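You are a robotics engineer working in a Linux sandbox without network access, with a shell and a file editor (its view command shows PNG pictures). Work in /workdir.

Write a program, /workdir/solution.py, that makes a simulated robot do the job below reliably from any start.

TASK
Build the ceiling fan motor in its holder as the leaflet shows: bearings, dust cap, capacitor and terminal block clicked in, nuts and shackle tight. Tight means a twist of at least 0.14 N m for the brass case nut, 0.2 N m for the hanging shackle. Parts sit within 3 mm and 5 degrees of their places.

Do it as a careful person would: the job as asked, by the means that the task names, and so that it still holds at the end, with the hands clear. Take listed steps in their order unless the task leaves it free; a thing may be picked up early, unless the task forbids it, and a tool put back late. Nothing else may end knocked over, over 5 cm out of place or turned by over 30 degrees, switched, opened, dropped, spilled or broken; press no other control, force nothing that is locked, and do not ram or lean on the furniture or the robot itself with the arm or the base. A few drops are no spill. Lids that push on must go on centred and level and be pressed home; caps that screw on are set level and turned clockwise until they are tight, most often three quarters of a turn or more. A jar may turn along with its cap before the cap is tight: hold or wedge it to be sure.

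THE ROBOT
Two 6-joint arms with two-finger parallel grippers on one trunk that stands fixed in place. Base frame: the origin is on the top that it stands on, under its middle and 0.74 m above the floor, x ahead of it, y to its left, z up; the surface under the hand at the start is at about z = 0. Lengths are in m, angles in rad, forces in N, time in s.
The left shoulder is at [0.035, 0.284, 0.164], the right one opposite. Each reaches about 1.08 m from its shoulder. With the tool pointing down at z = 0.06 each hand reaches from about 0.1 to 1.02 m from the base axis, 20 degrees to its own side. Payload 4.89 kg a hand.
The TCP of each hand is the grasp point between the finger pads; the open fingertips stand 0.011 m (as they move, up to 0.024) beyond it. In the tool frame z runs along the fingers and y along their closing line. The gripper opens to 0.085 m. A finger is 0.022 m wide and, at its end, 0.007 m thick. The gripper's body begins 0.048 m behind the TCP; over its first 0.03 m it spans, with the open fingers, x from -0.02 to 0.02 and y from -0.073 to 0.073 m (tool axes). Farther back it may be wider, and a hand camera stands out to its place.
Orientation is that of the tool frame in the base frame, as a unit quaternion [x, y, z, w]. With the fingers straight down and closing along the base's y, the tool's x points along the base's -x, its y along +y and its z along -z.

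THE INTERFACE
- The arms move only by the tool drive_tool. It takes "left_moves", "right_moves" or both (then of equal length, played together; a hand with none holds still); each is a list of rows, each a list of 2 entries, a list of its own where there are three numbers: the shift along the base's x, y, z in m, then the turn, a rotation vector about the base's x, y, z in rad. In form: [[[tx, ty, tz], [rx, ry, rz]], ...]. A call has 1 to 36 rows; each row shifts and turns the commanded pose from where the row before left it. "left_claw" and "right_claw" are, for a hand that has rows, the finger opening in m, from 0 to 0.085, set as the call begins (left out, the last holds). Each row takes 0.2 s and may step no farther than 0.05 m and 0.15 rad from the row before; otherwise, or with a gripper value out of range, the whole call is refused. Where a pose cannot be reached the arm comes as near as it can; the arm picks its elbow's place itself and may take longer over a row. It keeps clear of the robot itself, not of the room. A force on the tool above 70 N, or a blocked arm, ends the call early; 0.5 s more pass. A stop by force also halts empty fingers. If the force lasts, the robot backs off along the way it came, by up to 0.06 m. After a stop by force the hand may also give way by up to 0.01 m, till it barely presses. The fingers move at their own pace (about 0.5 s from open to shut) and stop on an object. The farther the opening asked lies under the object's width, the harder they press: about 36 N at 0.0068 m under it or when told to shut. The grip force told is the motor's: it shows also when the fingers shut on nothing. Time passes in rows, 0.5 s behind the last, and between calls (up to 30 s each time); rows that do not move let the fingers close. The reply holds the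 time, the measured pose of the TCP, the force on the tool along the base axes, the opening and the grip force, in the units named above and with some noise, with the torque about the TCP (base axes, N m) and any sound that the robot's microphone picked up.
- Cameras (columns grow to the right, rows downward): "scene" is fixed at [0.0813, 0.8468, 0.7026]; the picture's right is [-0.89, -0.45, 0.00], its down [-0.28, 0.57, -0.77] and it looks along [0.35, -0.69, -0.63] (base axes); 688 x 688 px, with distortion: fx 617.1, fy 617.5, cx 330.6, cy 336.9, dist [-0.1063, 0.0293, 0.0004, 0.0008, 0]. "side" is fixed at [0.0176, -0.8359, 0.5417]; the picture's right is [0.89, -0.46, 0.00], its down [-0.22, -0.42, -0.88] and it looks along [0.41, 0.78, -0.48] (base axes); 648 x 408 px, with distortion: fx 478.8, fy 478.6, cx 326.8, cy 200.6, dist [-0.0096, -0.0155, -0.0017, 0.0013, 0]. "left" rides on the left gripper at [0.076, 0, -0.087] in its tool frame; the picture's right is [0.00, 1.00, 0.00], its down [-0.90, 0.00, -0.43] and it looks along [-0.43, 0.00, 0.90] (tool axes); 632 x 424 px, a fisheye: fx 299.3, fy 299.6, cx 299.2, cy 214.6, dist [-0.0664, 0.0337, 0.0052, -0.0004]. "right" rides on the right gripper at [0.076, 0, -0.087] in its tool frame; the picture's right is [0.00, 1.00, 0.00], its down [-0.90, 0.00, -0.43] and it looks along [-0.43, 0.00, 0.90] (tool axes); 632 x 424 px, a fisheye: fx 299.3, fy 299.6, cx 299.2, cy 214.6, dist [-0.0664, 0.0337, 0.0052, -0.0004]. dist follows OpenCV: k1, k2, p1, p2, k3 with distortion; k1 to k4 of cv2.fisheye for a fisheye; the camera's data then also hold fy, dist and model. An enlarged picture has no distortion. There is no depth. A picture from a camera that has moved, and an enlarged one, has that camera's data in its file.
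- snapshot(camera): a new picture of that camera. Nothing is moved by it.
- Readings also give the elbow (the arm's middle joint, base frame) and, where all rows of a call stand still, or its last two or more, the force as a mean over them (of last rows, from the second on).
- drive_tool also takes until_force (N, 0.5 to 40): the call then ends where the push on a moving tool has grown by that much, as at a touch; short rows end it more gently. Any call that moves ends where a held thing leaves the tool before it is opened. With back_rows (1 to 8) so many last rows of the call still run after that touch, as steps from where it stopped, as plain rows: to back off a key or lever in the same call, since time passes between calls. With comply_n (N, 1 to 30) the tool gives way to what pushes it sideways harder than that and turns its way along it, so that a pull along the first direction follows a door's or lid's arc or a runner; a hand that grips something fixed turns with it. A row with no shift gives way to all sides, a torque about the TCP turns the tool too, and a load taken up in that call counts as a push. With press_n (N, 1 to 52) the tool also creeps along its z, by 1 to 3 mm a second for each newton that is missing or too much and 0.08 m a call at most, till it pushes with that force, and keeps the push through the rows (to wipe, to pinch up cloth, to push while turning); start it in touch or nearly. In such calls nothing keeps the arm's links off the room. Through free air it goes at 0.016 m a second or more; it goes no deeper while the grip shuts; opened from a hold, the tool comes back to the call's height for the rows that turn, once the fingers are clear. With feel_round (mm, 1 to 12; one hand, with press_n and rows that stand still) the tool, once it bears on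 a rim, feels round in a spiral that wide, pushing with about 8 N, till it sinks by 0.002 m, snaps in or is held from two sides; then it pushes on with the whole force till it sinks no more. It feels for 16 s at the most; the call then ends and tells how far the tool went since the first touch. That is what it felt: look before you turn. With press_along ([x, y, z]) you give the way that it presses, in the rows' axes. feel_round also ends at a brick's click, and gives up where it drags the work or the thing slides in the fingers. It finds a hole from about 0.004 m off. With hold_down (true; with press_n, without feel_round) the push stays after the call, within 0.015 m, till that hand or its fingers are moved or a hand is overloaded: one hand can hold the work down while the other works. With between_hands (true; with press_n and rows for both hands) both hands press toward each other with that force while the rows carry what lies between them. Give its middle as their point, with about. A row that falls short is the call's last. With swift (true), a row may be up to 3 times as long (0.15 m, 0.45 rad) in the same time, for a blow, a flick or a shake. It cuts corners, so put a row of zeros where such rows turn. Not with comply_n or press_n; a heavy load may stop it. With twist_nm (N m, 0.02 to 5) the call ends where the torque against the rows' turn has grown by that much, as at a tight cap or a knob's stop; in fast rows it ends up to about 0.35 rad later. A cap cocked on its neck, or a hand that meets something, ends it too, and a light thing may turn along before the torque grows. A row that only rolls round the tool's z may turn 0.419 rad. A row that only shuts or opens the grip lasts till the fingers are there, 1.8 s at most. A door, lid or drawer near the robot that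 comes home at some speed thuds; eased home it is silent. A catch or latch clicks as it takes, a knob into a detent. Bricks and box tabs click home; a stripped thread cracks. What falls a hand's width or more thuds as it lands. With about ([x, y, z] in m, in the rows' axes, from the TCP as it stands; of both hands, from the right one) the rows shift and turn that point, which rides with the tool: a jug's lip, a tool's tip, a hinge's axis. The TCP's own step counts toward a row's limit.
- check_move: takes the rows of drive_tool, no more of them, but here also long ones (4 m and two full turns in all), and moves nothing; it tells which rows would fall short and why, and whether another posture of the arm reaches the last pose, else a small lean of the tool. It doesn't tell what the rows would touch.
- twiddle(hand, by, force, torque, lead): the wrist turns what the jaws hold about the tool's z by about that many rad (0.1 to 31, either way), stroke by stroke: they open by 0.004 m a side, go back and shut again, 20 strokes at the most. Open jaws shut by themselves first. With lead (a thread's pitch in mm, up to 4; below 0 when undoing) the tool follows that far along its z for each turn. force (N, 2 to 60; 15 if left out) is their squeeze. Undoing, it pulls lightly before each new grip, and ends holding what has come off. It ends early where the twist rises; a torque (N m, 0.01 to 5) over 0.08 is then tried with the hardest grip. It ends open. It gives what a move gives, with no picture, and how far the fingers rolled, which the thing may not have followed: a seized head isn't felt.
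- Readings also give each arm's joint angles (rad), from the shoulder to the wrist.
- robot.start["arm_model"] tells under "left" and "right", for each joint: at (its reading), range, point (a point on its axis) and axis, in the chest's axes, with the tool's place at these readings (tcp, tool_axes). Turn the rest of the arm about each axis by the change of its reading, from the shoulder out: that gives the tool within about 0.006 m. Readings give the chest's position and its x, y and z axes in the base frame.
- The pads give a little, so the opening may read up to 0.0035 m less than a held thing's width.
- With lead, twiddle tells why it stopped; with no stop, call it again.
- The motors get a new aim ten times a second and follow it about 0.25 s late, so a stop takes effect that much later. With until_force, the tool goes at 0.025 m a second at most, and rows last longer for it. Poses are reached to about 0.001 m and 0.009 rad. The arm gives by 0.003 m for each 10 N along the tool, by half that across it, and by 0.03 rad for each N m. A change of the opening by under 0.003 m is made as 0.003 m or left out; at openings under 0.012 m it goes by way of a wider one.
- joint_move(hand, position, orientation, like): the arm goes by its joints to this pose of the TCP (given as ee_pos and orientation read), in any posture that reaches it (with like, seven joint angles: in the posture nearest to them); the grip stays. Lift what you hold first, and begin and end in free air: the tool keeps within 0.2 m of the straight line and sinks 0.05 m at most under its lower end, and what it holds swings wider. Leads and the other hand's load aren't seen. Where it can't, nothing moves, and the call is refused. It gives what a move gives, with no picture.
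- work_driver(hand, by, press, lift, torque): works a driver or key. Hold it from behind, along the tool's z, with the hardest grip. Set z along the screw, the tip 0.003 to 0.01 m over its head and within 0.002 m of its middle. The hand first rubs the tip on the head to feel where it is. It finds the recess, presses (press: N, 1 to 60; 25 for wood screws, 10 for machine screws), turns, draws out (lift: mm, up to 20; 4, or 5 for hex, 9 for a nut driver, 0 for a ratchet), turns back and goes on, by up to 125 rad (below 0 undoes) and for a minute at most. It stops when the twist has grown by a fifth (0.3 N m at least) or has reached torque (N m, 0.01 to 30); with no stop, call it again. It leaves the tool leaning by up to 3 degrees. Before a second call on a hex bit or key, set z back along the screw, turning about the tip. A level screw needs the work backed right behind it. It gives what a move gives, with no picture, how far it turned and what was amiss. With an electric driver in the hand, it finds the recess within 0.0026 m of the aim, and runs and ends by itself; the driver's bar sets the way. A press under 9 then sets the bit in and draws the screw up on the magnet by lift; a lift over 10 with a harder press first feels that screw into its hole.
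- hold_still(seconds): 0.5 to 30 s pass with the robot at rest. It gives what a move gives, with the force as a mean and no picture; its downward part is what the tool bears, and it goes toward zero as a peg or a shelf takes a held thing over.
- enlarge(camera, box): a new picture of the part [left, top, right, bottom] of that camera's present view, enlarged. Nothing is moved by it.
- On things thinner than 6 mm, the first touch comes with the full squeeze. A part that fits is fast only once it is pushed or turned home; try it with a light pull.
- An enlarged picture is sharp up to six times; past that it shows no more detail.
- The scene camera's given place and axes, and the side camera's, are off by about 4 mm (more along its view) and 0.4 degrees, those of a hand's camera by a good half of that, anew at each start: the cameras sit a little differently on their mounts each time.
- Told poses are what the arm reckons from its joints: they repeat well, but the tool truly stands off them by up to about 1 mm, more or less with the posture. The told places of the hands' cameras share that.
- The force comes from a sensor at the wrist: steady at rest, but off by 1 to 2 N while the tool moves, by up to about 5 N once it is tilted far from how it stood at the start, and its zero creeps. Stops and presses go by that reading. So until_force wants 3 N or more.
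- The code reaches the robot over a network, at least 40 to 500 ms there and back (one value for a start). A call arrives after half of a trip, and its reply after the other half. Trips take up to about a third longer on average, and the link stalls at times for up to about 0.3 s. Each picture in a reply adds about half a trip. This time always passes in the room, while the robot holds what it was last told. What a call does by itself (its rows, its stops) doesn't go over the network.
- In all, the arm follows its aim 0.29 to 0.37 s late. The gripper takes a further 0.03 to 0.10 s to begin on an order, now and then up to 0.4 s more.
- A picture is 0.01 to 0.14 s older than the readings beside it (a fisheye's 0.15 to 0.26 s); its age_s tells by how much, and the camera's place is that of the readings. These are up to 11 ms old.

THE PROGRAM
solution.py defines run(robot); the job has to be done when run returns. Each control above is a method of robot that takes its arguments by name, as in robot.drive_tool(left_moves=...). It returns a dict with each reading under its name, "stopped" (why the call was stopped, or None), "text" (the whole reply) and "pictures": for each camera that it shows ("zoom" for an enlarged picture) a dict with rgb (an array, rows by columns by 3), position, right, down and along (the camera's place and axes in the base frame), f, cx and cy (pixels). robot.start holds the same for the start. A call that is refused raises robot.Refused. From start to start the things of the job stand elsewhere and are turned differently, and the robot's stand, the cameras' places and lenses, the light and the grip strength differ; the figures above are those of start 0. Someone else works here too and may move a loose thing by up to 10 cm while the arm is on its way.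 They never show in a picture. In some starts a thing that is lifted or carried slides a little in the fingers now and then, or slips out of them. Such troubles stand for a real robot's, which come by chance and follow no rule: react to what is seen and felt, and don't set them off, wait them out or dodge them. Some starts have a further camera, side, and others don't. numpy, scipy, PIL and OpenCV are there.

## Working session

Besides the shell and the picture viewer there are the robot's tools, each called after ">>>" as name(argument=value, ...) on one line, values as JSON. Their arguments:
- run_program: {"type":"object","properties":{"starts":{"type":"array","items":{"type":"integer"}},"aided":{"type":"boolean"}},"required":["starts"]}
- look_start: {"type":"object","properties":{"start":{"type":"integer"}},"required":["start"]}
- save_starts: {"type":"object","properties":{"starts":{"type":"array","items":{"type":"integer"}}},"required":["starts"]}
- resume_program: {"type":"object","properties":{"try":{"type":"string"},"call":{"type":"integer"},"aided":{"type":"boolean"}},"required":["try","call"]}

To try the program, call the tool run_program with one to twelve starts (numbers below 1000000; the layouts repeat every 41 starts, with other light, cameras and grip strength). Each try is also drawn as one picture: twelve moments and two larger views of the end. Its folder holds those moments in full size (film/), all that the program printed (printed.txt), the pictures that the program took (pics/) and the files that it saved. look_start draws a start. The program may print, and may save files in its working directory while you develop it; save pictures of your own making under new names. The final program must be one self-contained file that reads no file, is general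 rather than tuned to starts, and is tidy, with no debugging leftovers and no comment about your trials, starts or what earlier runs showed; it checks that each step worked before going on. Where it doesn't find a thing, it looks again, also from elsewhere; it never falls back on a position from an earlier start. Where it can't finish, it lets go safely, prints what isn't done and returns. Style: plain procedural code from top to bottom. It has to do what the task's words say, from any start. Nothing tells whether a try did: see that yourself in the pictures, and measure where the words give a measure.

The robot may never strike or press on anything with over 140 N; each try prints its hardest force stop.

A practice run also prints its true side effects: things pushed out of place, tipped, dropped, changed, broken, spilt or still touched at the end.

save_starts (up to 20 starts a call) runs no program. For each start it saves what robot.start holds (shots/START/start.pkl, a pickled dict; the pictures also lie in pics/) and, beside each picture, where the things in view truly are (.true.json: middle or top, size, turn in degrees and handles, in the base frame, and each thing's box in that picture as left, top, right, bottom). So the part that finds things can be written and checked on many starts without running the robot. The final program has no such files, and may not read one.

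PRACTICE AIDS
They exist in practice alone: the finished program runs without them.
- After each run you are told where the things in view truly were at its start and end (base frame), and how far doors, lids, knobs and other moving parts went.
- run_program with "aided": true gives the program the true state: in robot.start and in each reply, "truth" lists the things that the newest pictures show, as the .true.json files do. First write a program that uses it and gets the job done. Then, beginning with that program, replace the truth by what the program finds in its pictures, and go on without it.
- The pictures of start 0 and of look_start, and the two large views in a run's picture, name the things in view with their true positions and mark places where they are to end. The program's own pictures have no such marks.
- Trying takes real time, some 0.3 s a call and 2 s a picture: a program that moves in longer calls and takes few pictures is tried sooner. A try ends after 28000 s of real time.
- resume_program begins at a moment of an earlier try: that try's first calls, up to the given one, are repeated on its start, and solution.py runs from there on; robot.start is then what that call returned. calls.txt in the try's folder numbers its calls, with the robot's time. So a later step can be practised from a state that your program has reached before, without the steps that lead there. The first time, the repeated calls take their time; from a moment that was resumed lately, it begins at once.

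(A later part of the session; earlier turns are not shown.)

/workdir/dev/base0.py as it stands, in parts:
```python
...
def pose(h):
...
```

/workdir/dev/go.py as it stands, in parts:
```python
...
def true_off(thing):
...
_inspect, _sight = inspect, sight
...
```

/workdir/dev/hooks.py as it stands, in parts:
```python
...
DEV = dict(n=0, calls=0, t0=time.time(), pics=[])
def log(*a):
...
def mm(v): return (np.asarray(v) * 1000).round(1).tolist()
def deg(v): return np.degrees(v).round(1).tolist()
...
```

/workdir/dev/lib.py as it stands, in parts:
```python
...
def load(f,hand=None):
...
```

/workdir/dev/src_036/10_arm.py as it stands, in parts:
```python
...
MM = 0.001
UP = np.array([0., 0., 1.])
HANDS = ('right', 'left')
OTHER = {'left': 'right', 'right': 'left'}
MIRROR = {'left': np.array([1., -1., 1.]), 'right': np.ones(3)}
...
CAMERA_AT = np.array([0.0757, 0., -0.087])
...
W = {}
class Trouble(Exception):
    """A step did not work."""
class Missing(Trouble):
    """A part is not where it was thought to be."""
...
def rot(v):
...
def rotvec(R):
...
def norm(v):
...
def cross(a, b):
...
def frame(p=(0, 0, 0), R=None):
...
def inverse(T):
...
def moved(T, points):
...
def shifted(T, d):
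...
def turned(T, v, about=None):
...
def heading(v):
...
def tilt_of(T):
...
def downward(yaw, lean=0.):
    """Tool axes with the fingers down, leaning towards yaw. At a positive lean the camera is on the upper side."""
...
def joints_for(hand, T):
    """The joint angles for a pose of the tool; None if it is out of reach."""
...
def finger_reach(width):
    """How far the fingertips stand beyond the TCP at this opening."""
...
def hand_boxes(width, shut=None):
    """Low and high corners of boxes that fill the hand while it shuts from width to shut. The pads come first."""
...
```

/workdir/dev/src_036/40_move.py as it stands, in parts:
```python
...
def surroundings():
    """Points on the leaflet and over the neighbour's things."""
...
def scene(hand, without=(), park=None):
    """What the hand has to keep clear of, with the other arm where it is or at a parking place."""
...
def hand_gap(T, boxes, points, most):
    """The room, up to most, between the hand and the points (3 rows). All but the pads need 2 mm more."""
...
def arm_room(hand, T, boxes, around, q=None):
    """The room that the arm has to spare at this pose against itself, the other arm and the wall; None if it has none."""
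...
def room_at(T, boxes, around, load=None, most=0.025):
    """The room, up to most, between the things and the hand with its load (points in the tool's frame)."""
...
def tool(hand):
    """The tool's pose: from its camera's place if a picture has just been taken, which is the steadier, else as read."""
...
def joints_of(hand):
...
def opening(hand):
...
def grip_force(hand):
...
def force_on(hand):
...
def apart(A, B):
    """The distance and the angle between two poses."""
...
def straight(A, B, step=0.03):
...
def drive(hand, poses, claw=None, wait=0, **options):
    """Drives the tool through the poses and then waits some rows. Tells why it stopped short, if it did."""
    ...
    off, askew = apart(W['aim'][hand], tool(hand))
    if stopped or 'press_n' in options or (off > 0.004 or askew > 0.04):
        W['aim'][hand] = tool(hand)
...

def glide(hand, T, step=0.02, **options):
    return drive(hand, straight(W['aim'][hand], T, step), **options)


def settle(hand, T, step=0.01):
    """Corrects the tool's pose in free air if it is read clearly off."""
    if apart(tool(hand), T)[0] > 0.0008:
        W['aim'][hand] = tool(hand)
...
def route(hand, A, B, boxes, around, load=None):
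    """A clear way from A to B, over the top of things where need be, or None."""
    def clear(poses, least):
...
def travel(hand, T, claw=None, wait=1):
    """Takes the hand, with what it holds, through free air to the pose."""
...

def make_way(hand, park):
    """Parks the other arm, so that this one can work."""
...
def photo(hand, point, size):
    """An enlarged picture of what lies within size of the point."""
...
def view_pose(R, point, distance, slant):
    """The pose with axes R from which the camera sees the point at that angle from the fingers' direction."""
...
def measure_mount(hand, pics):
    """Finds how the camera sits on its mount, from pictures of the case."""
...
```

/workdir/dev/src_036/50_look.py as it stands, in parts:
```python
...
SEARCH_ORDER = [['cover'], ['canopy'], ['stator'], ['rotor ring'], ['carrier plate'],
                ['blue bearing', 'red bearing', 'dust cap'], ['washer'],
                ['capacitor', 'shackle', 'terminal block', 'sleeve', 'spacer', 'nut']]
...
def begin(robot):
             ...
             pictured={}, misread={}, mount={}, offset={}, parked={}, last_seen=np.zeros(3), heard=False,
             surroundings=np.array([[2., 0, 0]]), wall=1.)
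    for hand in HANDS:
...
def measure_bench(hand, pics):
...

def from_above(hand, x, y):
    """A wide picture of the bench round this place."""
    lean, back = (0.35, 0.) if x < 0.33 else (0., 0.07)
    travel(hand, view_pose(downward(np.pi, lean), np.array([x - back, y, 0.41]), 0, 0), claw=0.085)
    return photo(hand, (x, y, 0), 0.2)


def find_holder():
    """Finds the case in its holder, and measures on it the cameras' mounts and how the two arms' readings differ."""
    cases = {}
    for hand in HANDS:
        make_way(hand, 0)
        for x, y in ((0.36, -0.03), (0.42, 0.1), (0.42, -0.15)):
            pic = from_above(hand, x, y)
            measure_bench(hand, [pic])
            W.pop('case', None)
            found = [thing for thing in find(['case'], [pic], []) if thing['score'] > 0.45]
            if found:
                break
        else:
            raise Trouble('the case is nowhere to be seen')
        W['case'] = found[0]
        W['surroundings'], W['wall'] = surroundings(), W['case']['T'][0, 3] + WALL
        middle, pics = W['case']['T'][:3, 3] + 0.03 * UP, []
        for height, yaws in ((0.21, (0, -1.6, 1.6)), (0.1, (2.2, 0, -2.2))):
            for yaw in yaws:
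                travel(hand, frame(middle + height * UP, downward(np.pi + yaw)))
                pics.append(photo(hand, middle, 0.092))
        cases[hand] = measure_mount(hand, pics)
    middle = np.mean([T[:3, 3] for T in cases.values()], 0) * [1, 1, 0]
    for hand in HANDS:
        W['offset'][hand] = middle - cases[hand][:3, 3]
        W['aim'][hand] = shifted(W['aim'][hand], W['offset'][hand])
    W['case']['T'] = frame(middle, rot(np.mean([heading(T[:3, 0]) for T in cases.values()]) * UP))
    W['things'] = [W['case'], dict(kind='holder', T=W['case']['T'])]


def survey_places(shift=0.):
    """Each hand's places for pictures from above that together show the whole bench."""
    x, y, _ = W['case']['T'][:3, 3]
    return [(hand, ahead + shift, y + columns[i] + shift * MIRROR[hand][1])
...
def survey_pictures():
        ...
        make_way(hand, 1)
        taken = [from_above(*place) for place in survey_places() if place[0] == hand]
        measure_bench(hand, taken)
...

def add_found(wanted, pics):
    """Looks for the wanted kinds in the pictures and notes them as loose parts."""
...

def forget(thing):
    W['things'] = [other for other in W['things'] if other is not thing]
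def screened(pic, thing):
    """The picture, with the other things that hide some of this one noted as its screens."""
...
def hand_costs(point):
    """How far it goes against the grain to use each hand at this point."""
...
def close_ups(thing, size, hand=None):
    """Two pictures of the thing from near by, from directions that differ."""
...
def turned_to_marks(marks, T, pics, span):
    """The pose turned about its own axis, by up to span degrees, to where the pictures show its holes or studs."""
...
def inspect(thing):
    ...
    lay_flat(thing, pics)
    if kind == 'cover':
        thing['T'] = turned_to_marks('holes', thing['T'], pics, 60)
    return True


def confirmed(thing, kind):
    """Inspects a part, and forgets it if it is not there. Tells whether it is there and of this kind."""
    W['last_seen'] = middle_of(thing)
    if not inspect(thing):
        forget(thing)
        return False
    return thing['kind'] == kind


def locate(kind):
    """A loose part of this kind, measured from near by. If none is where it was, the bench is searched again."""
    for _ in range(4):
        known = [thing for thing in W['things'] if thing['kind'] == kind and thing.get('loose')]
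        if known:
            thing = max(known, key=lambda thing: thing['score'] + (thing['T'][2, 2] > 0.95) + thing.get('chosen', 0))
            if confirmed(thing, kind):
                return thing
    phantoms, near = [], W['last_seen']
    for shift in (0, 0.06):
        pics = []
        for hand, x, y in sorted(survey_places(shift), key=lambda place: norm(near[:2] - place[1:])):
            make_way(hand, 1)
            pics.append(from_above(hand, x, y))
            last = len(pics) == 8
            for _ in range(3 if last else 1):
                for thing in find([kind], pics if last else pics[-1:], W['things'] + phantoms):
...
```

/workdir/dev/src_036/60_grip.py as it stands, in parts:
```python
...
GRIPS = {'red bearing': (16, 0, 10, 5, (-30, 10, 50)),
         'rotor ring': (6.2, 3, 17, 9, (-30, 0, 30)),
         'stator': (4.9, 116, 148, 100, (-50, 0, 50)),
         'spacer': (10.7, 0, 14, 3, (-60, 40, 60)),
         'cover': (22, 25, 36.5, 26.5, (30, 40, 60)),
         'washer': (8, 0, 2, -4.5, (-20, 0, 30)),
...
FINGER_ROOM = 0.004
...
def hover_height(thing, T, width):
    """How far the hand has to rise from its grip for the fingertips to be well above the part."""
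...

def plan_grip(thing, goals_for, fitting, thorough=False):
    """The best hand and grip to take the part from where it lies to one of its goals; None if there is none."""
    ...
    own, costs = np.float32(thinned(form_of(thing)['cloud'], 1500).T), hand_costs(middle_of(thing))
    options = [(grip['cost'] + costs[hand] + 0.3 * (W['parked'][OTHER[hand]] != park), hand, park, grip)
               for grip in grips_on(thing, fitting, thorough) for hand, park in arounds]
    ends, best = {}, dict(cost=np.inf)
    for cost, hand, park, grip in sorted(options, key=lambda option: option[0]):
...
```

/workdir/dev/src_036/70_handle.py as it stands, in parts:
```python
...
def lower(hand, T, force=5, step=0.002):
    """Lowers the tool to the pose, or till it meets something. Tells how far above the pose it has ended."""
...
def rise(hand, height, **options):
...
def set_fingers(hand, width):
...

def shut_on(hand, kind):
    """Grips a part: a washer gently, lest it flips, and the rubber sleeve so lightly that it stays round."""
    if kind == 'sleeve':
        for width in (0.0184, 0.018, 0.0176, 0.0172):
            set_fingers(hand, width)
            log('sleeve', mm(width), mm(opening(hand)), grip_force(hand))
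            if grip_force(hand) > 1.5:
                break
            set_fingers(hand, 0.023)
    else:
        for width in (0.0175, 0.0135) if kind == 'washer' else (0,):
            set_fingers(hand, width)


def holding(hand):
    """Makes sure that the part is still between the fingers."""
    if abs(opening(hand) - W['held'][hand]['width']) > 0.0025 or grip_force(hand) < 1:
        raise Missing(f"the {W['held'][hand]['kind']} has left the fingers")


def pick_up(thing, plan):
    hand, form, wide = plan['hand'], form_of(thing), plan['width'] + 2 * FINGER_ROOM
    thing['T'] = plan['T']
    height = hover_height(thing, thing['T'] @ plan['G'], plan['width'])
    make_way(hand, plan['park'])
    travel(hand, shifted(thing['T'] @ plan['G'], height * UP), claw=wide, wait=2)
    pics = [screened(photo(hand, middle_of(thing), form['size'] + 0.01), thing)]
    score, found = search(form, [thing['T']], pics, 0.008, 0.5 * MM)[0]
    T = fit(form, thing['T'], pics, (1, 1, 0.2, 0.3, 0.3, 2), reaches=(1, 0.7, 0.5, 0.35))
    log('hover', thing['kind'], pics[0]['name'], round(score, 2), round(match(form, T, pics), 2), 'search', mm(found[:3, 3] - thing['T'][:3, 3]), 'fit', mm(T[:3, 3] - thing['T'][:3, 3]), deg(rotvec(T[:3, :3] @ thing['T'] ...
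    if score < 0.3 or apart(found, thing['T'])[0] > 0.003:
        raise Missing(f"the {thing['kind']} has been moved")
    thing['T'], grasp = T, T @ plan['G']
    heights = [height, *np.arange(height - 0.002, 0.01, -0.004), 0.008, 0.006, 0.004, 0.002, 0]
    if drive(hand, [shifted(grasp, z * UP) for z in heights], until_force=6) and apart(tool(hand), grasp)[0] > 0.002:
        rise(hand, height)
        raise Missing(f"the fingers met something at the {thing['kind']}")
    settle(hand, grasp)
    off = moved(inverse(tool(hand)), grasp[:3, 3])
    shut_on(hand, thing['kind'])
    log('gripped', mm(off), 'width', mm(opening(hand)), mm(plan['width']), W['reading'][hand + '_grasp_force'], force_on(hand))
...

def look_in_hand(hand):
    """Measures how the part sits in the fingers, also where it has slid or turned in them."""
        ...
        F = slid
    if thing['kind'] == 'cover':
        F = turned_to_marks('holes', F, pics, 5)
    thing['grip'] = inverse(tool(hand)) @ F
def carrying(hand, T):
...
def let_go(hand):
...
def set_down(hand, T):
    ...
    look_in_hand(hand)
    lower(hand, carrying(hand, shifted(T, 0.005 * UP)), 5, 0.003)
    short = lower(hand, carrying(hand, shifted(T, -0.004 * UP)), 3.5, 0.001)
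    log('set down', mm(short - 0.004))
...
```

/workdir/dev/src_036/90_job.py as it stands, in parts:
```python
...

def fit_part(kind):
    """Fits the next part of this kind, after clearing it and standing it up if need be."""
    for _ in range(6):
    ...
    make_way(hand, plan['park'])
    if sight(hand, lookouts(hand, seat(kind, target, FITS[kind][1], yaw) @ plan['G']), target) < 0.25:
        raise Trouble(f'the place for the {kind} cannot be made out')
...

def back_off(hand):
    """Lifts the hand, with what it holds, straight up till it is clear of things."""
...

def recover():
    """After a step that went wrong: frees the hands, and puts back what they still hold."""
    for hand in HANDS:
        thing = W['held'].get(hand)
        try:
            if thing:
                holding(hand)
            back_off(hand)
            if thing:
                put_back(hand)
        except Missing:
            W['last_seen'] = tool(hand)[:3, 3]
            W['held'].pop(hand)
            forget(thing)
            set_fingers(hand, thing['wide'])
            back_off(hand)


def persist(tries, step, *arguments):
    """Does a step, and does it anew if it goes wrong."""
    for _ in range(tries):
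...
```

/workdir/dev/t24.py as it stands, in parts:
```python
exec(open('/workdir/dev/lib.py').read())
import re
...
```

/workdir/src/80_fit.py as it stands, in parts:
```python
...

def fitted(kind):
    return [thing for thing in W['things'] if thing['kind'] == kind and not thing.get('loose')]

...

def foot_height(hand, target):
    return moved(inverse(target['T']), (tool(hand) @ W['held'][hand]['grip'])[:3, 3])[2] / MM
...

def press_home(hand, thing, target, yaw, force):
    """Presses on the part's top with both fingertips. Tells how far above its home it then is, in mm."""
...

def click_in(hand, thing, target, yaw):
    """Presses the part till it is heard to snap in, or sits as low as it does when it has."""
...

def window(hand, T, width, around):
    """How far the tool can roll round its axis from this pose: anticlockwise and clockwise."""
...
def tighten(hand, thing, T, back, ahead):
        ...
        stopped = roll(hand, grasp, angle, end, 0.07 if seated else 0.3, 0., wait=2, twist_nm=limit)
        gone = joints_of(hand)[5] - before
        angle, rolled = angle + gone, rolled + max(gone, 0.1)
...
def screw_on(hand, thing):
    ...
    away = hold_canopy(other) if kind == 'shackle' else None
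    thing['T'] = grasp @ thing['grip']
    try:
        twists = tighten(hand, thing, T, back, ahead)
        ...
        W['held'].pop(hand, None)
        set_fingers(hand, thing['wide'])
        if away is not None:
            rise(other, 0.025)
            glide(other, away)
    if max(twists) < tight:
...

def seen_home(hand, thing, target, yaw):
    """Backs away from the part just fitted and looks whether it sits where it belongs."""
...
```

```bash
cd /workdir && cat > /tmp/e2.py <<'E'
import sys; sys.path.insert(0,'/workdir/dev')
from sub import *
# ---- moving
sub('40_move.py',"""def glide(hand, T, step=0.02, **options):
    return drive(hand, straight(W['aim'][hand], T, step), **options)
""","""def glide(hand, T, step=0.02, **options):
    \"\"\"Drives the tool straight to the pose. Empty fingers that spring back after a press do not stop it.\"\"\"
    stopped = drive(hand, straight(W['aim'][hand], T, step), **options)
    if stopped and 'left the tool' in stopped and hand not in W['held']:
        stopped = drive(hand, straight(W['aim'][hand], T, step), **options)
    return stopped
""")
sub('40_move.py',"""def make_way(hand, park):""","""def first_free(hand, poses):
    \"\"\"Takes the open hand to the first of the poses that it can get to. Tells whether there was one.\"\"\"
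    boxes, around = hand_boxes(0.085), scene(hand)
    for T in poses:
        if (arm_room(hand, T, boxes, around) or 0) > 0.005 and room_at(T, boxes, around) > 0.02 and route(hand, W['aim'][hand], T, boxes, around):
            travel(hand, T, claw=0.085)
            return True
    return False


def make_way(hand, park):""")
# ---- looking
between('50_look.py','def from_above','def survey_places','''def from_above(hand, x, y):
    """A wide picture of the bench round this place, in a list that is empty if the hand cannot get there."""
    leans = (0.35, 0.55, 0.15) if x < 0.33 else (0., 0.2, 0.4)
    poses = [view_pose(downward(np.pi + yaw, lean), np.array([x - 0.07 * (lean == 0), y, z]), 0, 0)
             for z in (0.41, 0.37) for yaw in (0, 0.5, -0.5) for lean in leans]
    return [photo(hand, (x, y, 0), 0.2)] if first_free(hand, poses) else []


def spot_case(hand):
    """Finds the case roughly."""
    for x, y in ((0.36, -0.03), (0.42, 0.1), (0.42, -0.15)):
        for pic in from_above(hand, x, y):
            measure_bench(hand, [pic])
            W.pop('case', None)
            for thing in find(['case'], [pic], []):
                if thing['score'] > 0.45:
                    return dict(thing, T=frame(thing['T'][:3, 3] * (1, 1, 0), rot(heading(thing['T'][:3, 0]) * UP)))
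    raise Trouble('the case is nowhere to be seen')


def find_holder():
    """Finds the case in its holder, and measures on it the cameras' mounts and how the two arms' readings differ."""
    cases = {}
    for hand in HANDS:
        make_way(hand, 1)
        W['case'] = spot_case(hand)
        W['surroundings'], W['wall'] = surroundings(), W['case']['T'][0, 3] + WALL
        middle, pics = W['case']['T'][:3, 3] + 0.03 * UP, []
        for height, yaw in ((0.21, 0), (0.1, 0), (0.1, 2.2), (0.1, -2.2), (0.21, -1.6), (0.21, 1.6)):
            if first_free(hand, [frame(middle + height * UP, downward(np.pi + yaw * share)) for share in (1, 0.8, 0.6, 0.4)]):
                pics.append(photo(hand, middle, 0.092))
        if len(pics) < 4:
            raise Trouble(f'the {hand} hand cannot get round the case')
        cases[hand] = measure_mount(hand, pics)
    middle = np.mean([T[:3, 3] for T in cases.values()], 0) * [1, 1, 0]
    for hand in HANDS:
        W['offset'][hand] = W['offset'][hand] + middle - cases[hand][:3, 3]
        W['aim'][hand] = shifted(W['aim'][hand], middle - cases[hand][:3, 3])
    W['case']['T'] = frame(middle, rot(np.mean([heading(T[:3, 0]) for T in cases.values()]) * UP))
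    W['things'] = [W['case'], dict(kind='holder', T=W['case']['T'])]


''')
sub('50_look.py',"taken = [from_above(*place) for place in survey_places() if place[0] == hand]","taken = [pic for place in survey_places() if place[0] == hand for pic in from_above(*place)]")
between('50_look.py','def add_found','def forget','''def note_stand(stator):
    """Notes the wooden stand that a stator hides beneath it."""
    W['things'] = [thing for thing in W['things'] if thing['kind'] != 'stand']
    W['things'].append(dict(kind='stand', T=frame(stator['T'][:3, 3] * (1, 1, 0))))


def add_found(wanted, pics):
    """Looks for the wanted kinds in the pictures and notes them as loose parts."""
    for group in SEARCH_ORDER:
        if group == ['washer'] and not known('tray'):
            washers = find(['washer'] * 2, pics, W['things'])
            W['things'] += find(['tray'], pics, W['things'] + washers) + find(['stand'], pics, W['things'])
            if known('stator') and not known('stand'):
                note_stand(known('stator')[0])
        W['things'] += [dict(thing, loose=True) for thing in find([kind for kind in wanted if kind in group], pics, W['things'])]


def known(kind):
    return [thing for thing in W['things'] if thing['kind'] == kind]


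''')
sub('50_look.py',"""    if kind == 'cover':
        thing['T'] = turned_to_marks('holes', thing['T'], pics, 60)
""","""    if kind == 'cover':
        thing['T'] = turned_to_marks('holes', thing['T'], pics, 60)
    if kind == 'stator' and ON_STAND / 2 < thing['T'][2, 3] < 2 * ON_STAND and tilt_of(thing['T']) < 0.1:
        note_stand(thing)
""")
sub('50_look.py',"""        known = [thing for thing in W['things'] if thing['kind'] == kind and thing.get('loose')]
        if known:
            thing = max(known, key""","""        loose = [thing for thing in known(kind) if thing.get('loose')]
        if loose:
            thing = max(loose, key""")
sub('50_look.py',"""        for hand, x, y in sorted(survey_places(shift), key=lambda place: norm(near[:2] - place[1:])):
            make_way(hand, 1)
            pics.append(from_above(hand, x, y))
            last = len(pics) == 8
""","""        places = sorted(survey_places(shift), key=lambda place: norm(near[:2] - place[1:]))
        for hand, x, y in places:
            make_way(hand, 1)
            pics += from_above(hand, x, y)
            last = (hand, x, y) == places[-1]
""")
sub('50_look.py',"surroundings=np.array([[2., 0, 0]]), wall=1.)","misses=[], surroundings=np.array([[2., 0, 0]]), wall=1.)")
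# ---- grips that have failed
sub('60_grip.py',"""def plan_grip(thing,""","""def misses_like(T):
    \"\"\"How often a grip with about this pose of the tool has gone wrong.\"\"\"
    return sum(norm((T - M)[:3, 3]) < 0.02 and T[:3, 2] @ M[:3, 2] > 0.9 and abs(T[:3, 1] @ M[:3, 1]) > 0.85 for M in W['misses'])


def plan_grip(thing,""")
sub('60_grip.py',"""    options = [(grip['cost'] + costs[hand] + 0.3 * (W['parked'][OTHER[hand]] != park), hand, park, grip)
               for grip in grips_on(thing, fitting, thorough) for hand, park in arounds]
""","""    options = [(grip['cost'] + missed + costs[hand] + 0.3 * (W['parked'][OTHER[hand]] != park), hand, park, grip)
               for grip in grips_on(thing, fitting, thorough) for missed in [misses_like(grip['T'] @ grip['G'])]
               for hand, park in arounds]
""")
# ---- handling
between('70_handle.py','def shut_on','def look_in_hand','''def shut_on(hand, kind):
    """Grips a part: a washer gently, lest it flips, and the rubber sleeve so lightly that it stays round."""
    if kind == 'sleeve':
        for width in (0.0176, 0.0172, 0.0168):
            set_fingers(hand, 0.023)
            set_fingers(hand, width)
            log('sleeve', mm(width), mm(opening(hand)), grip_force(hand))
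            if grip_force(hand) > 1.8:
                break
    else:
        for width in (0.0175, 0.0135) if kind == 'washer' else (0,):
            set_fingers(hand, width)


def gripping(hand, kind, width, give):
    """Tells whether the fingers stand on a part of this width, which may give a little."""
    return -give < opening(hand) - width < 0.0028 and (grip_force(hand) > 1 or kind == 'sleeve')


def holding(hand):
    """Makes sure that the part is still between the fingers."""
    thing = W['held'][hand]
    if thing.get('slipped') or not gripping(hand, thing['kind'], thing['width'], 0.0022):
        raise Missing(f"the {thing['kind']} has left the fingers")


def look_again(hand, thing):
    """Makes sure, from just above it, that the part still lies as it was measured."""
    form = form_of(thing)
    pics = [screened(photo(hand, middle_of(thing), form['size'] + 0.01), thing)]
    here, best = (fit(form, T, pics, (1, 1, 0.2, 0.3, 0.3, 2), reaches=(1, 0.7, 0.5, 0.35))
                  for T in (thing['T'], search(form, [thing['T']], pics, 0.008, 0.5 * MM)[0][1]))
    scores = [match(form, T, pics, alone=False) for T in (here, best)]
    log('hover', thing['kind'], pics[0].get('name'), np.round(scores, 2), 'here', mm(here[:3, 3] - thing['T'][:3, 3]), deg(rotvec(here[:3, :3] @ thing['T'][:3, :3].T)), 'best', mm(best[:3, 3] - thing['T'][:3, 3]))
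    T = best if scores[1] > scores[0] + 0.12 else here
    if max(scores) < 0.3 or apart(T, thing['T'])[0] > 0.0035:
        raise Missing(f"the {thing['kind']} has been moved")
    thing['T'] = T


def pick_up(thing, plan):
    hand, wide = plan['hand'], plan['width'] + 2 * FINGER_ROOM
    thing['T'] = plan['T']
    height = hover_height(thing, thing['T'] @ plan['G'], plan['width'])
    make_way(hand, plan['park'])
    W['misses'].append(thing['T'] @ plan['G'])
    travel(hand, shifted(thing['T'] @ plan['G'], height * UP), claw=wide, wait=2)
    look_again(hand, thing)
    grasp = thing['T'] @ plan['G']
    heights = [height, *np.arange(height - 0.002, 0.01, -0.004), 0.008, 0.006, 0.004, 0.002, 0]
    if drive(hand, [shifted(grasp, z * UP) for z in heights], until_force=6) and apart(tool(hand), grasp)[0] > 0.002:
        rise(hand, height)
        raise Missing(f"the fingers met something at the {thing['kind']}")
    settle(hand, grasp)
    off = moved(inverse(tool(hand)), grasp[:3, 3])
    shut_on(hand, thing['kind'])
    log('gripped', mm(off), 'width', mm(opening(hand)), mm(plan['width']), W['reading'][hand + '_grasp_force'], force_on(hand))
    if not gripping(hand, thing['kind'], plan['width'], 0.002 if thing['kind'] == 'washer' else 0.004):
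        set_fingers(hand, wide)
        rise(hand, height)
        raise Missing(f"the fingers missed the {thing['kind']}")
    W['misses'].pop()
    thing.update(grip=shifted(inverse(plan['G']), 0.5 * off * (1, 0, 1)), width=opening(hand), wide=wide, slipped=False)
    W['held'][hand] = thing
    rise(hand, 0.045, wait=1)
    holding(hand)


''')
sub('40_move.py',"""    if stopped or 'press_n' in options or""","""    if stopped and 'left the tool' in stopped and hand in W['held']:
        W['held'][hand]['slipped'] = grip_force(hand) < 1.5 or abs(opening(hand) - W['held'][hand]['width']) > 0.001
    if stopped or 'press_n' in options or""")
sub('70_handle.py',"""    if thing['kind'] == 'cover':
        F = turned""","""    if thing['kind'] == 'sleeve' and match(form, F, pics) < 0.3:
        thing['slipped'] = True
        holding(hand)
    if thing['kind'] == 'cover':
        F = turned""")
sub('70_handle.py',"""    lower(hand, carrying(hand, shifted(T, 0.005 * UP)), 5, 0.003)
    short""","""    if lower(hand, carrying(hand, shifted(T, 0.006 * UP)), 5, 0.003) > 0.002:
        W['things'].append(dict(kind='lump', T=frame(moved(T, form_of(W['held'][hand])['middle']) * (1, 1, 0))))
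        raise Trouble('something lies in the way')
    short""")
# ---- fitting
sub('80_fit.py',"""def fitted(kind):
    return [thing for thing in W['things'] if thing['kind'] == kind and not thing.get('loose')]""","""def fitted(kind):
    return [thing for thing in known(kind) if not thing.get('loose')]""")
sub('80_fit.py',"""def foot_height(""",'''def take_aim(hand, T, target):
    """Measures what a part goes onto, with the hand turned as it will be at pose T. The motor has play in its holder."""
    before, pics = middle_of(target), pictures_from(hand, lookouts(hand, T)[::2], target)
    aim = dict(target)
    if measure(aim, pics) < 0.3:
        raise Trouble(f"the {target['kind']} cannot be made out")
    ray = moved(aim['T'], form_of(aim)['height'] * UP) - np.mean([pic['eye'] for pic in pics], 0)
    T = shifted(aim['T'], ray * (before - middle_of(aim))[2] / ray[2])
    if target['kind'] != 'carrier plate':
        for thing in W['things']:
            if thing['kind'] in (*FITS, 'case') and not thing.get('loose'):
                thing['T'] = shifted(thing['T'], moved(T, form_of(aim)['middle']) - before)
    target['T'] = T


def foot_height(''')
between('80_fit.py','def press_home','def click_in','''def press_pose(hand, thing, centre, width):
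    """The pose with the most room in which the fingertips bear on the centre of the part's top."""
    around, yaw = scene(hand, [thing]), heading(W['aim'][hand][:3, 1]) + np.pi / 2
    stances = [(0, aside * MM) for aside in (0, 3, -3, 6, -6)]
    stances += [(lean, -0.011 * np.sign(lean)) for lean in np.outer(np.arange(0.1, 1.01, 0.1), (1, -1)).ravel()]
    poses = []
    for lean, aside in stances:
        R = downward(yaw, lean)
        T = frame(centre - R @ (aside, 0, finger_reach(width)), R)
        if arm_room(hand, T, hand_boxes(width), around) is not None:
            gaps = [hand_gap(shifted(T, z * UP), hand_boxes(wide, width), around['points'], 0.003)
                    for z, wide in ((0, width), (0.014, opening(hand)))]
            poses.append((min(0.0015, *gaps), T))
    if not poses:
        raise Trouble(f"no way to press on the {thing['kind']}")
    log('press pose', [round(p[0] * 1000, 1) for p in poses[:9]], deg(np.pi - tilt_of(max(poses, key=lambda item: item[0])[1])), mm(max(p[0] for p in poses)))
    return max(poses, key=lambda item: item[0])[1]


def press_home(hand, thing, home, force):
    """Presses on the part's top with both fingertips. Tells how far above its home it then is, in mm."""
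    width, top = np.array(CLICKS[thing['kind']]) * MM
    T = press_pose(hand, thing, moved(home, top * UP), width)
    rise(hand, max(0.002, T[2, 3] + 0.014 - W['aim'][hand][2, 3]))
    glide(hand, shifted(T, 0.014 * UP), 0.008, until_force=6)
    set_fingers(hand, width)
    log('press touch', mm(lower(hand, shifted(T, -0.004 * UP), 4, 0.001) - 0.004))
    drive(hand, [], wait=10, press_n=force, press_along=[0, 0, -1])
    log('pressed', mm(tool(hand)[:3, 3] - T[:3, 3]))
    glide(hand, shifted(T, 0.004 * UP), 0.003, wait=1)
    height = lower(hand, shifted(T, -0.004 * UP), 4, 0.001) - 0.004
    glide(hand, shifted(T, 0.012 * UP), 0.004)
    log('height after press', mm(height), W['heard'])
    return height / MM


''')
between('80_fit.py','def click_in','def window','''def click_in(hand, thing, home):
    """Presses the part till it is heard to snap in, or sits as low as it does when it has."""
    for force in (32, 45):
        height = press_home(hand, thing, home, force)
        if W['heard'] and height < 2.5:
            return
    if height > 0.5:
        raise Trouble(f"the {thing['kind']} does not click in")


''')
sub('80_fit.py',"gone = joints_of(hand)[5] - before","gone = (joints_of(hand)[5] - before) * MIRROR[hand][1]")
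sub('80_fit.py',"""    thing['T'] = grasp @ thing['grip']
    try:""","""    try:""")
sub('80_fit.py',"""        set_fingers(hand, thing['wide'])
        if away is not None:""","""        set_fingers(hand, thing['wide'])
        thing['left at'] = frame(T[:3, 3], tool(hand)[:3, :3])
        thing['home'] = frame(thing['home'][:3, 3], rot(heading((tool(hand) @ thing['grip'])[:3, 0]) * UP))
        if away is not None:""")
between('80_fit.py','def seen_home',None,'''def make_fast(hand, thing):
    """Screws the part tight, clicks it in or just lets go of it, as its kind asks."""
    if thing['kind'] in THREADS:
        screw_on(hand, thing)
    elif hand in W['held']:
        let_go(hand)
    if thing['kind'] in CLICKS:
        click_in(hand, thing, thing['home'])
    thing['fast'] = True


def verdict(thing, pics):
    """Tells whether the pictures show a part that was put in as 'home', as sitting 'high' in its place, or as 'gone'."""
    thing['T'] = thing['home']
    before, score = middle_of(thing), measure(thing, pics, np.arange(-2, 9))
    off = middle_of(thing) - before
    if score < 0.4 or norm(off[:2]) > 0.004:
        return 'gone'
    if abs(off[2]) > 0.0027 or tilt_of(thing['T']) > 0.07:
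        return 'high'
    thing['T'] = shifted(thing['T'], -off[2] * UP)
    return 'home'


def check(hand, thing):
    """Backs away from the part just fitted and makes sure that it sits where it belongs."""
    thing['T'] = thing['home']
    poses = lookouts(hand, W['aim'][hand])
    glide(hand, poses[1], 0.012)
    if verdict(thing, pictures_from(hand, poses[::2], thing)) != 'home':
        raise Trouble(f"the {thing['kind']} does not sit in its place")
''')
# ---- job
sub('90_job.py','''def fit_part(kind):
    """Fits the next part of this kind, after clearing it and standing it up if need be."""''','''def bring(kind):
    """Puts the next part of this kind in its place, after clearing it and standing it up if need be. Gives the part."""''')
between('90_job.py',"    if sight(hand, lookouts(","def back_off",'''    take_aim(hand, seat(kind, target, FITS[kind][1], yaw) @ plan['G'], target)
    pick_up(thing, plan)
    W['heard'] = False
    insert(hand, kind, target, yaw)
    thing.update({'home': seat(kind, target, FITS[kind][5], yaw), 'fast': False, 'plan': plan, 'left at': W['aim'][hand]})
    checkpoint(kind.split()[0] + '_in')
    return thing


def come_back(thing):
    """Takes the open hand back to where it let go of the part."""
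    hand, T = thing['plan']['hand'], thing['left at']
    make_way(hand, thing['plan']['park'])
    travel(hand, lookouts(hand, T)[1], claw=thing['wide'])
    if thing['kind'] in THREADS and lower(hand, T, 6) > 0.002:
        raise Trouble(f"the fingers met something at the {thing['kind']}")


def fit_part(kind):
    """Fits the next part of this kind. If one is in its place already from an attempt before, goes on with that."""
    thing = next((thing for thing in known(kind) if thing.get('loose') and 'home' in thing), None)
    state = 'gone'
    if thing:
        thing['T'] = thing['home']
        state = verdict(thing, close_ups(thing, form_of(thing)['size'] + 0.012))
        log('second look', state)
    if state != 'home' or not thing['fast']:
        if state != 'gone' and kind in (*THREADS, *CLICKS):
            come_back(thing)
        else:
            if thing:
                del thing['home']
            thing = bring(kind)
        make_fast(thing['plan']['hand'], thing)
        check(thing['plan']['hand'], thing)
    thing['loose'] = False


''')
sub('90_job.py',"""            if thing:
                holding(hand)
            back_off(hand)
            if thing:
                put_back(hand)""","""            if thing:
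                holding(hand)
            if thing and 'home' in thing:
                let_go(hand)
            back_off(hand)
            if hand in W['held']:
                put_back(hand)""")
E
python3 /tmp/e2.py && python3 - <<'E'
import sys; sys.path.insert(0,'/workdir/dev')
from sub import *
between('/workdir/dev/go.py','_inspect, _sight','def guarded','''_inspect, _measure = inspect, measure
def inspect(thing):
    k, m = thing['kind'], middle_of(thing); ok = _inspect(thing)
    log('inspect', k, '->', thing['kind'] if ok else 'NOT THERE', f"p{DEV['n'] - 1:03d}", round(thing['score'], 2), mm(middle_of(thing)), 'moved', round(1000 * norm(middle_of(thing) - m), 1), 'tilt', deg(tilt_of(thing['T'])), true_off(thing))
    return ok
def measure(thing, pics, rises=(0,)):
    s = _measure(thing, pics, rises)
    if true_off(thing): log('   ', true_off(thing))
    return s
''')
E
./build.sh dev/go.py
```

```text
2310 solution.py
```

```bash
cd /workdir && cat > /tmp/e3.py <<'E'
import sys; sys.path.insert(0,'/workdir/dev')
from sub import *
sub('40_move.py',"""        W['held'][hand]['slipped'] = grip_force(hand) < 1.5 or abs(opening(hand) - W['held'][hand]['width']) > 0.001
""","""        W['held'][hand]['slipped'] = True
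""")
between('70_handle.py','def shut_on','def look_again','''def shut_on(hand, kind, width):
    """Grips a part: a washer gently, lest it flips, and the rubber sleeve so lightly that it stays round."""
    if kind == 'sleeve':
        for squeeze in (0.0012, 0.0016, 0.002):
            set_fingers(hand, width + FINGER_ROOM)
            set_fingers(hand, width - squeeze)
            log('sleeve', mm(squeeze), mm(opening(hand)), grip_force(hand))
            if grip_force(hand) > 1.8:
                break
    else:
        for claw in (0.0175, 0.0135) if kind == 'washer' else (0,):
            set_fingers(hand, claw)


def gripping(hand, kind, width, give):
    """Tells whether the fingers stand on a part of this width, or of up to give less."""
    return -give < opening(hand) - width < 0.0028 and (grip_force(hand) > 4 or kind == 'sleeve')


def holding(hand):
    """Makes sure that the part is still between the fingers."""
    thing = W['held'][hand]
    if thing['slipped'] or not gripping(hand, thing['kind'], thing['width'], 0.0025):
        raise Missing(f"the {thing['kind']} has left the fingers")


''')
sub('70_handle.py',"shut_on(hand, thing['kind'])","shut_on(hand, thing['kind'], plan['width'])")
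sub('70_handle.py',"0.002 if thing['kind'] == 'washer' else 0.004)","0.007)")
between('80_fit.py','def take_aim','def foot_height','''def take_aim(hand, T, target):
    """Measures what a part goes onto, with the hand turned as it will be at pose T. The motor has play in its holder."""
    pics = pictures_from(hand, lookouts(hand, T)[::2], target)
    before, middle = target['T'], middle_of(target)
    if measure(target, pics) < 0.3:
        target['T'] = before
        raise Trouble(f"the {target['kind']} cannot be made out")
    ray = moved(target['T'], form_of(target)['height'] * UP) - np.mean([pic['eye'] for pic in pics], 0)
    target['T'] = shifted(target['T'], ray * (middle - middle_of(target))[2] / ray[2])
    for thing in W['things'] if target['kind'] != 'carrier plate' else ():
        if thing['kind'] in (*FITS, 'case') and not thing.get('loose') and thing is not target:
            thing['T'] = shifted(thing['T'], middle_of(target) - middle)


''')
sub('80_fit.py',"thing['left at'] =","thing['hold'] =")
sub('90_job.py',"""    insert(hand, kind, target, yaw)
    thing.update({'home': seat(kind, target, FITS[kind][5], yaw), 'fast': False, 'plan': plan, 'left at': W['aim'][hand]})
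""","""    thing.update(home=seat(kind, target, FITS[kind][5], yaw), hold=seat(kind, target, FITS[kind][4], yaw) @ plan['G'],
                 plan=plan, fast=False)
    insert(hand, kind, target, yaw)
""")
sub('90_job.py',"thing['left at']","thing['hold']")
between('90_job.py','def recover','def persist','''def recover():
    """After a step that went wrong: frees the hands, puts back what they still hold and looks for what they dropped."""
    for hand in HANDS:
        thing = W['held'].get(hand)
        try:
            if thing:
                holding(hand)
                thing.pop('home', None)
            back_off(hand)
            if thing:
                put_back(hand)
        except Missing:
            spot = (tool(hand) @ W['held'].pop(hand)['grip'])[:3, 3]
            set_fingers(hand, thing['wide'])
            back_off(hand)
            if 'home' not in thing or norm((spot - thing['home'][:3, 3])[:2]) > 0.02:
                look_near(thing, spot)


''')
between('50_look.py','def confirmed','def locate','''def look_near(thing, spot):
    """Forgets where a part was that has dropped or been moved, and looks for it round the spot."""
    forget(thing)
    W['last_seen'], hand = spot, min(HANDS, key=hand_costs(spot).get)
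    make_way(hand, 1)
    pics = from_above(hand, max(spot[0], 0.22), spot[1])
    for found in find([thing['kind']], pics, W['things']) if pics else ():
        log('found near', found['kind'], round(found['score'], 2), mm(middle_of(found)))
        W['things'] += [dict(found, loose=True, chosen=1)] * (found['score'] > 0.42)


def confirmed(thing, kind):
    """Inspects a part, and looks for it if it is not there. Tells whether it is there and of this kind."""
    if not inspect(thing):
        look_near(thing, middle_of(thing))
        return False
    return thing['kind'] == kind


''')
sub('50_look.py',"""                        if confirmed(thing, kind):
                            return thing
    raise Lost""","""                        if not inspect(thing):
                            forget(thing)
                        elif thing['kind'] == kind:
                            return thing
    raise Lost""")
E
python3 /tmp/e3.py && cat > dev/sim.py <<'E'
"""Kinematic simulation of the whole program with perfect perception, on random layouts."""
exec(open('/workdir/dev/lib.py').read())
import traceback
DEV=dict(n=0); OUT=[]; S={}
def log(*a):
    if a[0]=='TROUBLE':
        OUT.append(f"!{S['part']}:{a[1]}")
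        pickle.dump(dict(W={k:v for k,v in W.items() if k not in('shapes','robot')},S=S),open(f"/tmp/stuck_{S['seed']}_{len(OUT)}.pkl",'wb'))
    if a[0]=='move': OUT.append(f"mv({a[1]})")
    if a[0]=='plan': S['hands']+=a[1][0][0]
    if a[0]=='press pose' and a[3]<1.4: OUT.append(f"press {S['part']} {a[1:]}")
    if os.environ.get('V'): print(*a)
def checkpoint(n): pass
def reading():
    r=dict(text='',stopped=None)
    for h in HANDS:
        T=S[h]; q=joints_for(h,T)
        if q is None: OUT.append(f"UNREACH {S['part']} {mm(T[:3,3])}"); q=S[h+'q']
        S[h+'q']=q
        r.update({h+'_ee_pos':T[:3,3].copy(),h+'_orientation':Rotation.from_matrix(T[:3,:3]).as_quat(),h+'_joint angles':np.insert(q,2,0),h+'_width':S[h+'w'],h+'_grasp_force':30,h+'_ft_force':[0,0,0],h+'_torque':[0,0,0.22*(S['rolled']>8)]})
    return r
def call(name,**a):
    for h in HANDS:
        if h+'_claw' in a: S[h+'w']=max(a[h+'_claw'],S['solid']*(h==S.get('worker')))
        for t,r in a.get(h+'_moves',()):
            roll_=norm(np.cross(r,S[h][:3,2]))<0.01
            if norm(np.array(t))>0.05 or norm(np.array(r))>(0.419 if roll_ else 0.15): OUT.append(f"ROW {S['part']} {np.round(t,3)} {np.round(r,2)}")
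            S[h]=shifted(turned(S[h],np.array(r,float)),np.array(t,float)); S['rows']+=1
            if 'twist_nm' in a: S['rolled']+=norm(np.array(r))
            if joints_for(h,S[h]) is None: OUT.append(f"unreach {S['part']} {mm(S[h][:3,3])}"); break
    W['reading']=reading(); return W['reading']
def photo(hand,p,size): return dict(eye=moved(S[hand],CAMERA_AT),hand=hand)
def measure_bench(*a): pass
def find(wanted,pics,things): return [dict(S['things'][0],score=.8)] if wanted==['case'] else []
def measure_mount(h,pics): OUT.extend([f'cal{len(pics)}']*(len(pics)<6)); return S['things'][0]['T']
def add_found(wanted,pics): OUT.extend([f'survey{len(pics)}']*(len(pics)<8)); W['things']+=[dict(t) for t in S['things'][2:]]
def inspect(t): close_ups(t,form_of(t)['size']+0.016); return True
def measure(t,pics,rises=0): return .8
def look_again(*a): pass
def look_in_hand(*a): pass
def holding(h): pass
def gripping(*a): return True
def shut_on(h,k,w): S.update(solid=w,worker=h,rolled=0); set_fingers(h,0); S['solid']=w*(k in THREADS)
def lower(hand,T,force=5,step=0.002):
    z=0.004*(force<4.5); glide(hand,shifted(T,z*UP),step); return z
def slide_on(hand,kind,target,yaw):
    z=FITS[kind][4]; glide(hand,carrying(hand,seat(kind,target,z,yaw)),0.004); return z-0.01
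_make_fast=make_fast
def make_fast(h,t): _make_fast(h,t); S['solid']=0
def layout(seed):
    rng=np.random.default_rng(seed); base=pickle.load(open(f'/workdir/dev/found{seed%13}.pkl','rb'))
    if seed<13: th=base
    else:
        c=np.array([rng.choice([.315,.365]),rng.choice([.03,-.02,-.07,-.12]),0]); d=c-base[0]['T'][:3,3]
        th=[dict(t,T=shifted(t['T'],d)) for t in base if t['kind'] in('case','holder','tray','washer','cover','stand','stator')]
        th.sort(key=lambda t:{'case':0,'holder':1}.get(t['kind'],2)); W['case']=th[0]
        for t in base:
            k=t['kind']
            if k in [x['kind'] for x in th] and k!='nut' or k not in GRIPS: continue
            way={'nut':ON_SIDE,'capacitor':ON_SIDE,'shackle':ON_SIDE}.get(k,UPRIGHT)
            if k in('spacer','sleeve') and rng.random()<.35: way=ON_SIDE
            if k in('nut','shackle','capacitor') and rng.random()<.1: way=UPRIGHT if k!='nut' or rng.random()<.5 else ON_HEAD
            while 1:
                p=np.array([rng.uniform(.09,.65),c[1]+rng.uniform(-.5,.42),0]); n=dict(kind=k,T=resting(k,rot(rng.uniform(0,6.3)*UP)@rot(way),p),score=.8)
                if SH[k]['size']<.04 and p[1]>c[1] and rng.random()<.7: continue
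                cl=cloud_of(n)[:,:2]; r=SH[k]['size']
                if not within_reach(k,p+(r,0,0)) or not within_reach(k,p+(r,r,0)) or not within_reach(k,p+(r,-r,0)) or min(norm(p[:2]-b) for b in((.06,.42),(.06,-.42),(0,0)))<.11+r: continue
                if all(cKDTree(cloud_of(o)[:,:2]).query(cl)[0].min()>.004 and overlap(n,o)<.05 and norm((middle_of(o)-p)[:2])>.7*form_of(o)['size'] for o in th): break
            th.append(n)
    for t in th:
        if t['kind'] in GRIPS: t['loose']=True
    st=[t for t in th if t['kind']=='stator'][0]
    if not any(t['kind']=='stand' for t in th): st['T'][2,3]=.0043; th.append(dict(kind='stand',T=frame(st['T'][:3,3]*(1,1,0))))
    return th
def simulate(seed):
    OUT.clear(); t0=time.time(); th=layout(seed)
    S.clear(); S.update(seed=seed,things=th,rows=0,rolled=0,solid=0,part='survey',hands='',leftw=.085,rightw=.085,left=frame((.525,.2,.33),downward(np.pi)),right=frame((.528,-.19,.29),downward(np.pi)))
    W.clear(); W.update(shapes=SH,things=[],held={},aim={h:S[h] for h in HANDS},pictured={},misread={h:[np.zeros(3)] for h in HANDS},offset={h:np.zeros(3) for h in HANDS},parked={h:None for h in HANDS},last_seen=np.zeros(3),heard=False,misses=[],surroundings=np.array([[2.,0,0]]),wall=1.,reading=reading())
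    slow=0
    try:
        persist(2,survey)
        for i,k in enumerate(PARTS):
            S['part']=k; t1=time.time()
            try: persist(3,fit_part,k)
            except (Lost,Trouble) as e:
                OUT.append(f'GAVEUP {k}'); W['held'].clear(); S['solid']=0
                c=[t for t in known(k) if t.get('loose')]; t=min(c,key=lambda t:t.get('chosen',0)) if c else dict(kind=k)
                if not c: W['things'].append(t)
                t.update(T=seat(k,target_for(k),FITS[k][5]),loose=False)
            slow=max(slow,time.time()-t1)
        S['part']='end'; persist(2,withdraw)
    except (Lost,Trouble) as e: OUT.append(f'FATAL {e}')
    except Exception: OUT.append(traceback.format_exc())
    out=[o for i,o in enumerate(OUT) if i==0 or o!=OUT[i-1] and not(o.startswith('unreach') and OUT[i-1].startswith('unreach'))]
    mv=[o[3:6] for o in out if o.startswith('mv')]
    print(seed,mm(th[0]['T'][:2,3]),f"{time.time()-t0:.0f}s/{slow:.0f}",S['hands'],'mv:'+','.join(mv),' | '.join(o for o in out if not o.startswith('mv'))[:int(os.environ.get('N',500))],flush=True)
if __name__=='__main__':
    for a in sys.argv[1:]:
        a=list(map(int,a.split('-')))
        for s in range(a[0],a[-1]+1): simulate(s)
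E
python3 dev/sim.py 0-3 & python3 dev/sim.py 4-7; wait
```

```text
0 [365.0, 29.3] 26s/6 rlrrlrrrrrrrrlrlrlr mv:red,nut,ter,sha 
4 [313.8, -71.2] 30s/8 rlrrlrrrrrrrlrlrlr mv:nut,nut,cap,sha !washer:the fingers have no room at the washer | GAVEUP washer | !nut:no clear way for the right hand
5 [364.8, -119.5] 17s/4 rlrrlrrrr mv:nut unreach nut [437.8, -119.8, 93.9] | UNREACH nut [437.8, -119.8, 93.9] | unreach nut [437.8, -119.8, 93.9] | UNREACH nut [437.8, -119.8, 93.9] | unreach nut [437.8, -119.8, 93.9] | UNREACH nut [437.8, -119.8, 93.9] | unreach nut [437.8, -119.8, 93.9] | UNREACH nut [437.8, -119.8, 93.9] | unreach nut [437.8, -119.8, 93.9] | UNREACH nut [437.8, -119.8, 93.9] | unreach nut [437.8, -119.8, 93.9] | UNREACH nut [437.8, -119.8, 93.9] | unreach nut [437.8, -119.8, 103.9] | UNREACH nut [437.8, -119.8, 103
1 [366.2, -24.1] 36s/8 rlrrlrrrrrrrrrrrrlrlr mv:red,spa,nut,sha !terminal block:no clear way for the right hand | GAVEUP terminal block
6 [315.2, -119.0] 16s/3 llrrrrrrr mv:nut unreach nut [388.2, -119.2, 94.3] | UNREACH nut [388.2, -119.2, 94.3] | unreach nut [388.2, -119.2, 94.3] | UNREACH nut [388.2, -119.2, 94.3] | unreach nut [388.2, -119.2, 94.3] | UNREACH nut [388.2, -119.2, 94.3] | unreach nut [388.2, -119.2, 94.3] | UNREACH nut [388.2, -119.2, 94.3] | unreach nut [388.2, -119.2, 94.3] | UNREACH nut [388.2, -119.2, 94.3] | unreach nut [388.2, -119.2, 94.3] | UNREACH nut [388.2, -119.2, 94.3] | unreach nut [388.2, -119.2, 104.3] | UNREACH nut [388.2, -119.2, 104
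2 [368.5, -19.2] 27s/6 rlrrlrrrrrrrrlrlrrr mv:nut,sha 
7 [363.2, -19.3] 28s/6 rllrlrrrrrrrrlrlrrr mv:spa,nut,sha 
3 [367.4, -19.9] 27s/6 rlrrlrrrrrrrlrlrlr mv:nut,sha !nut:the fingers have no room at the nut | !nut:the fingers have no room at the nut | GAVEUP nut
```

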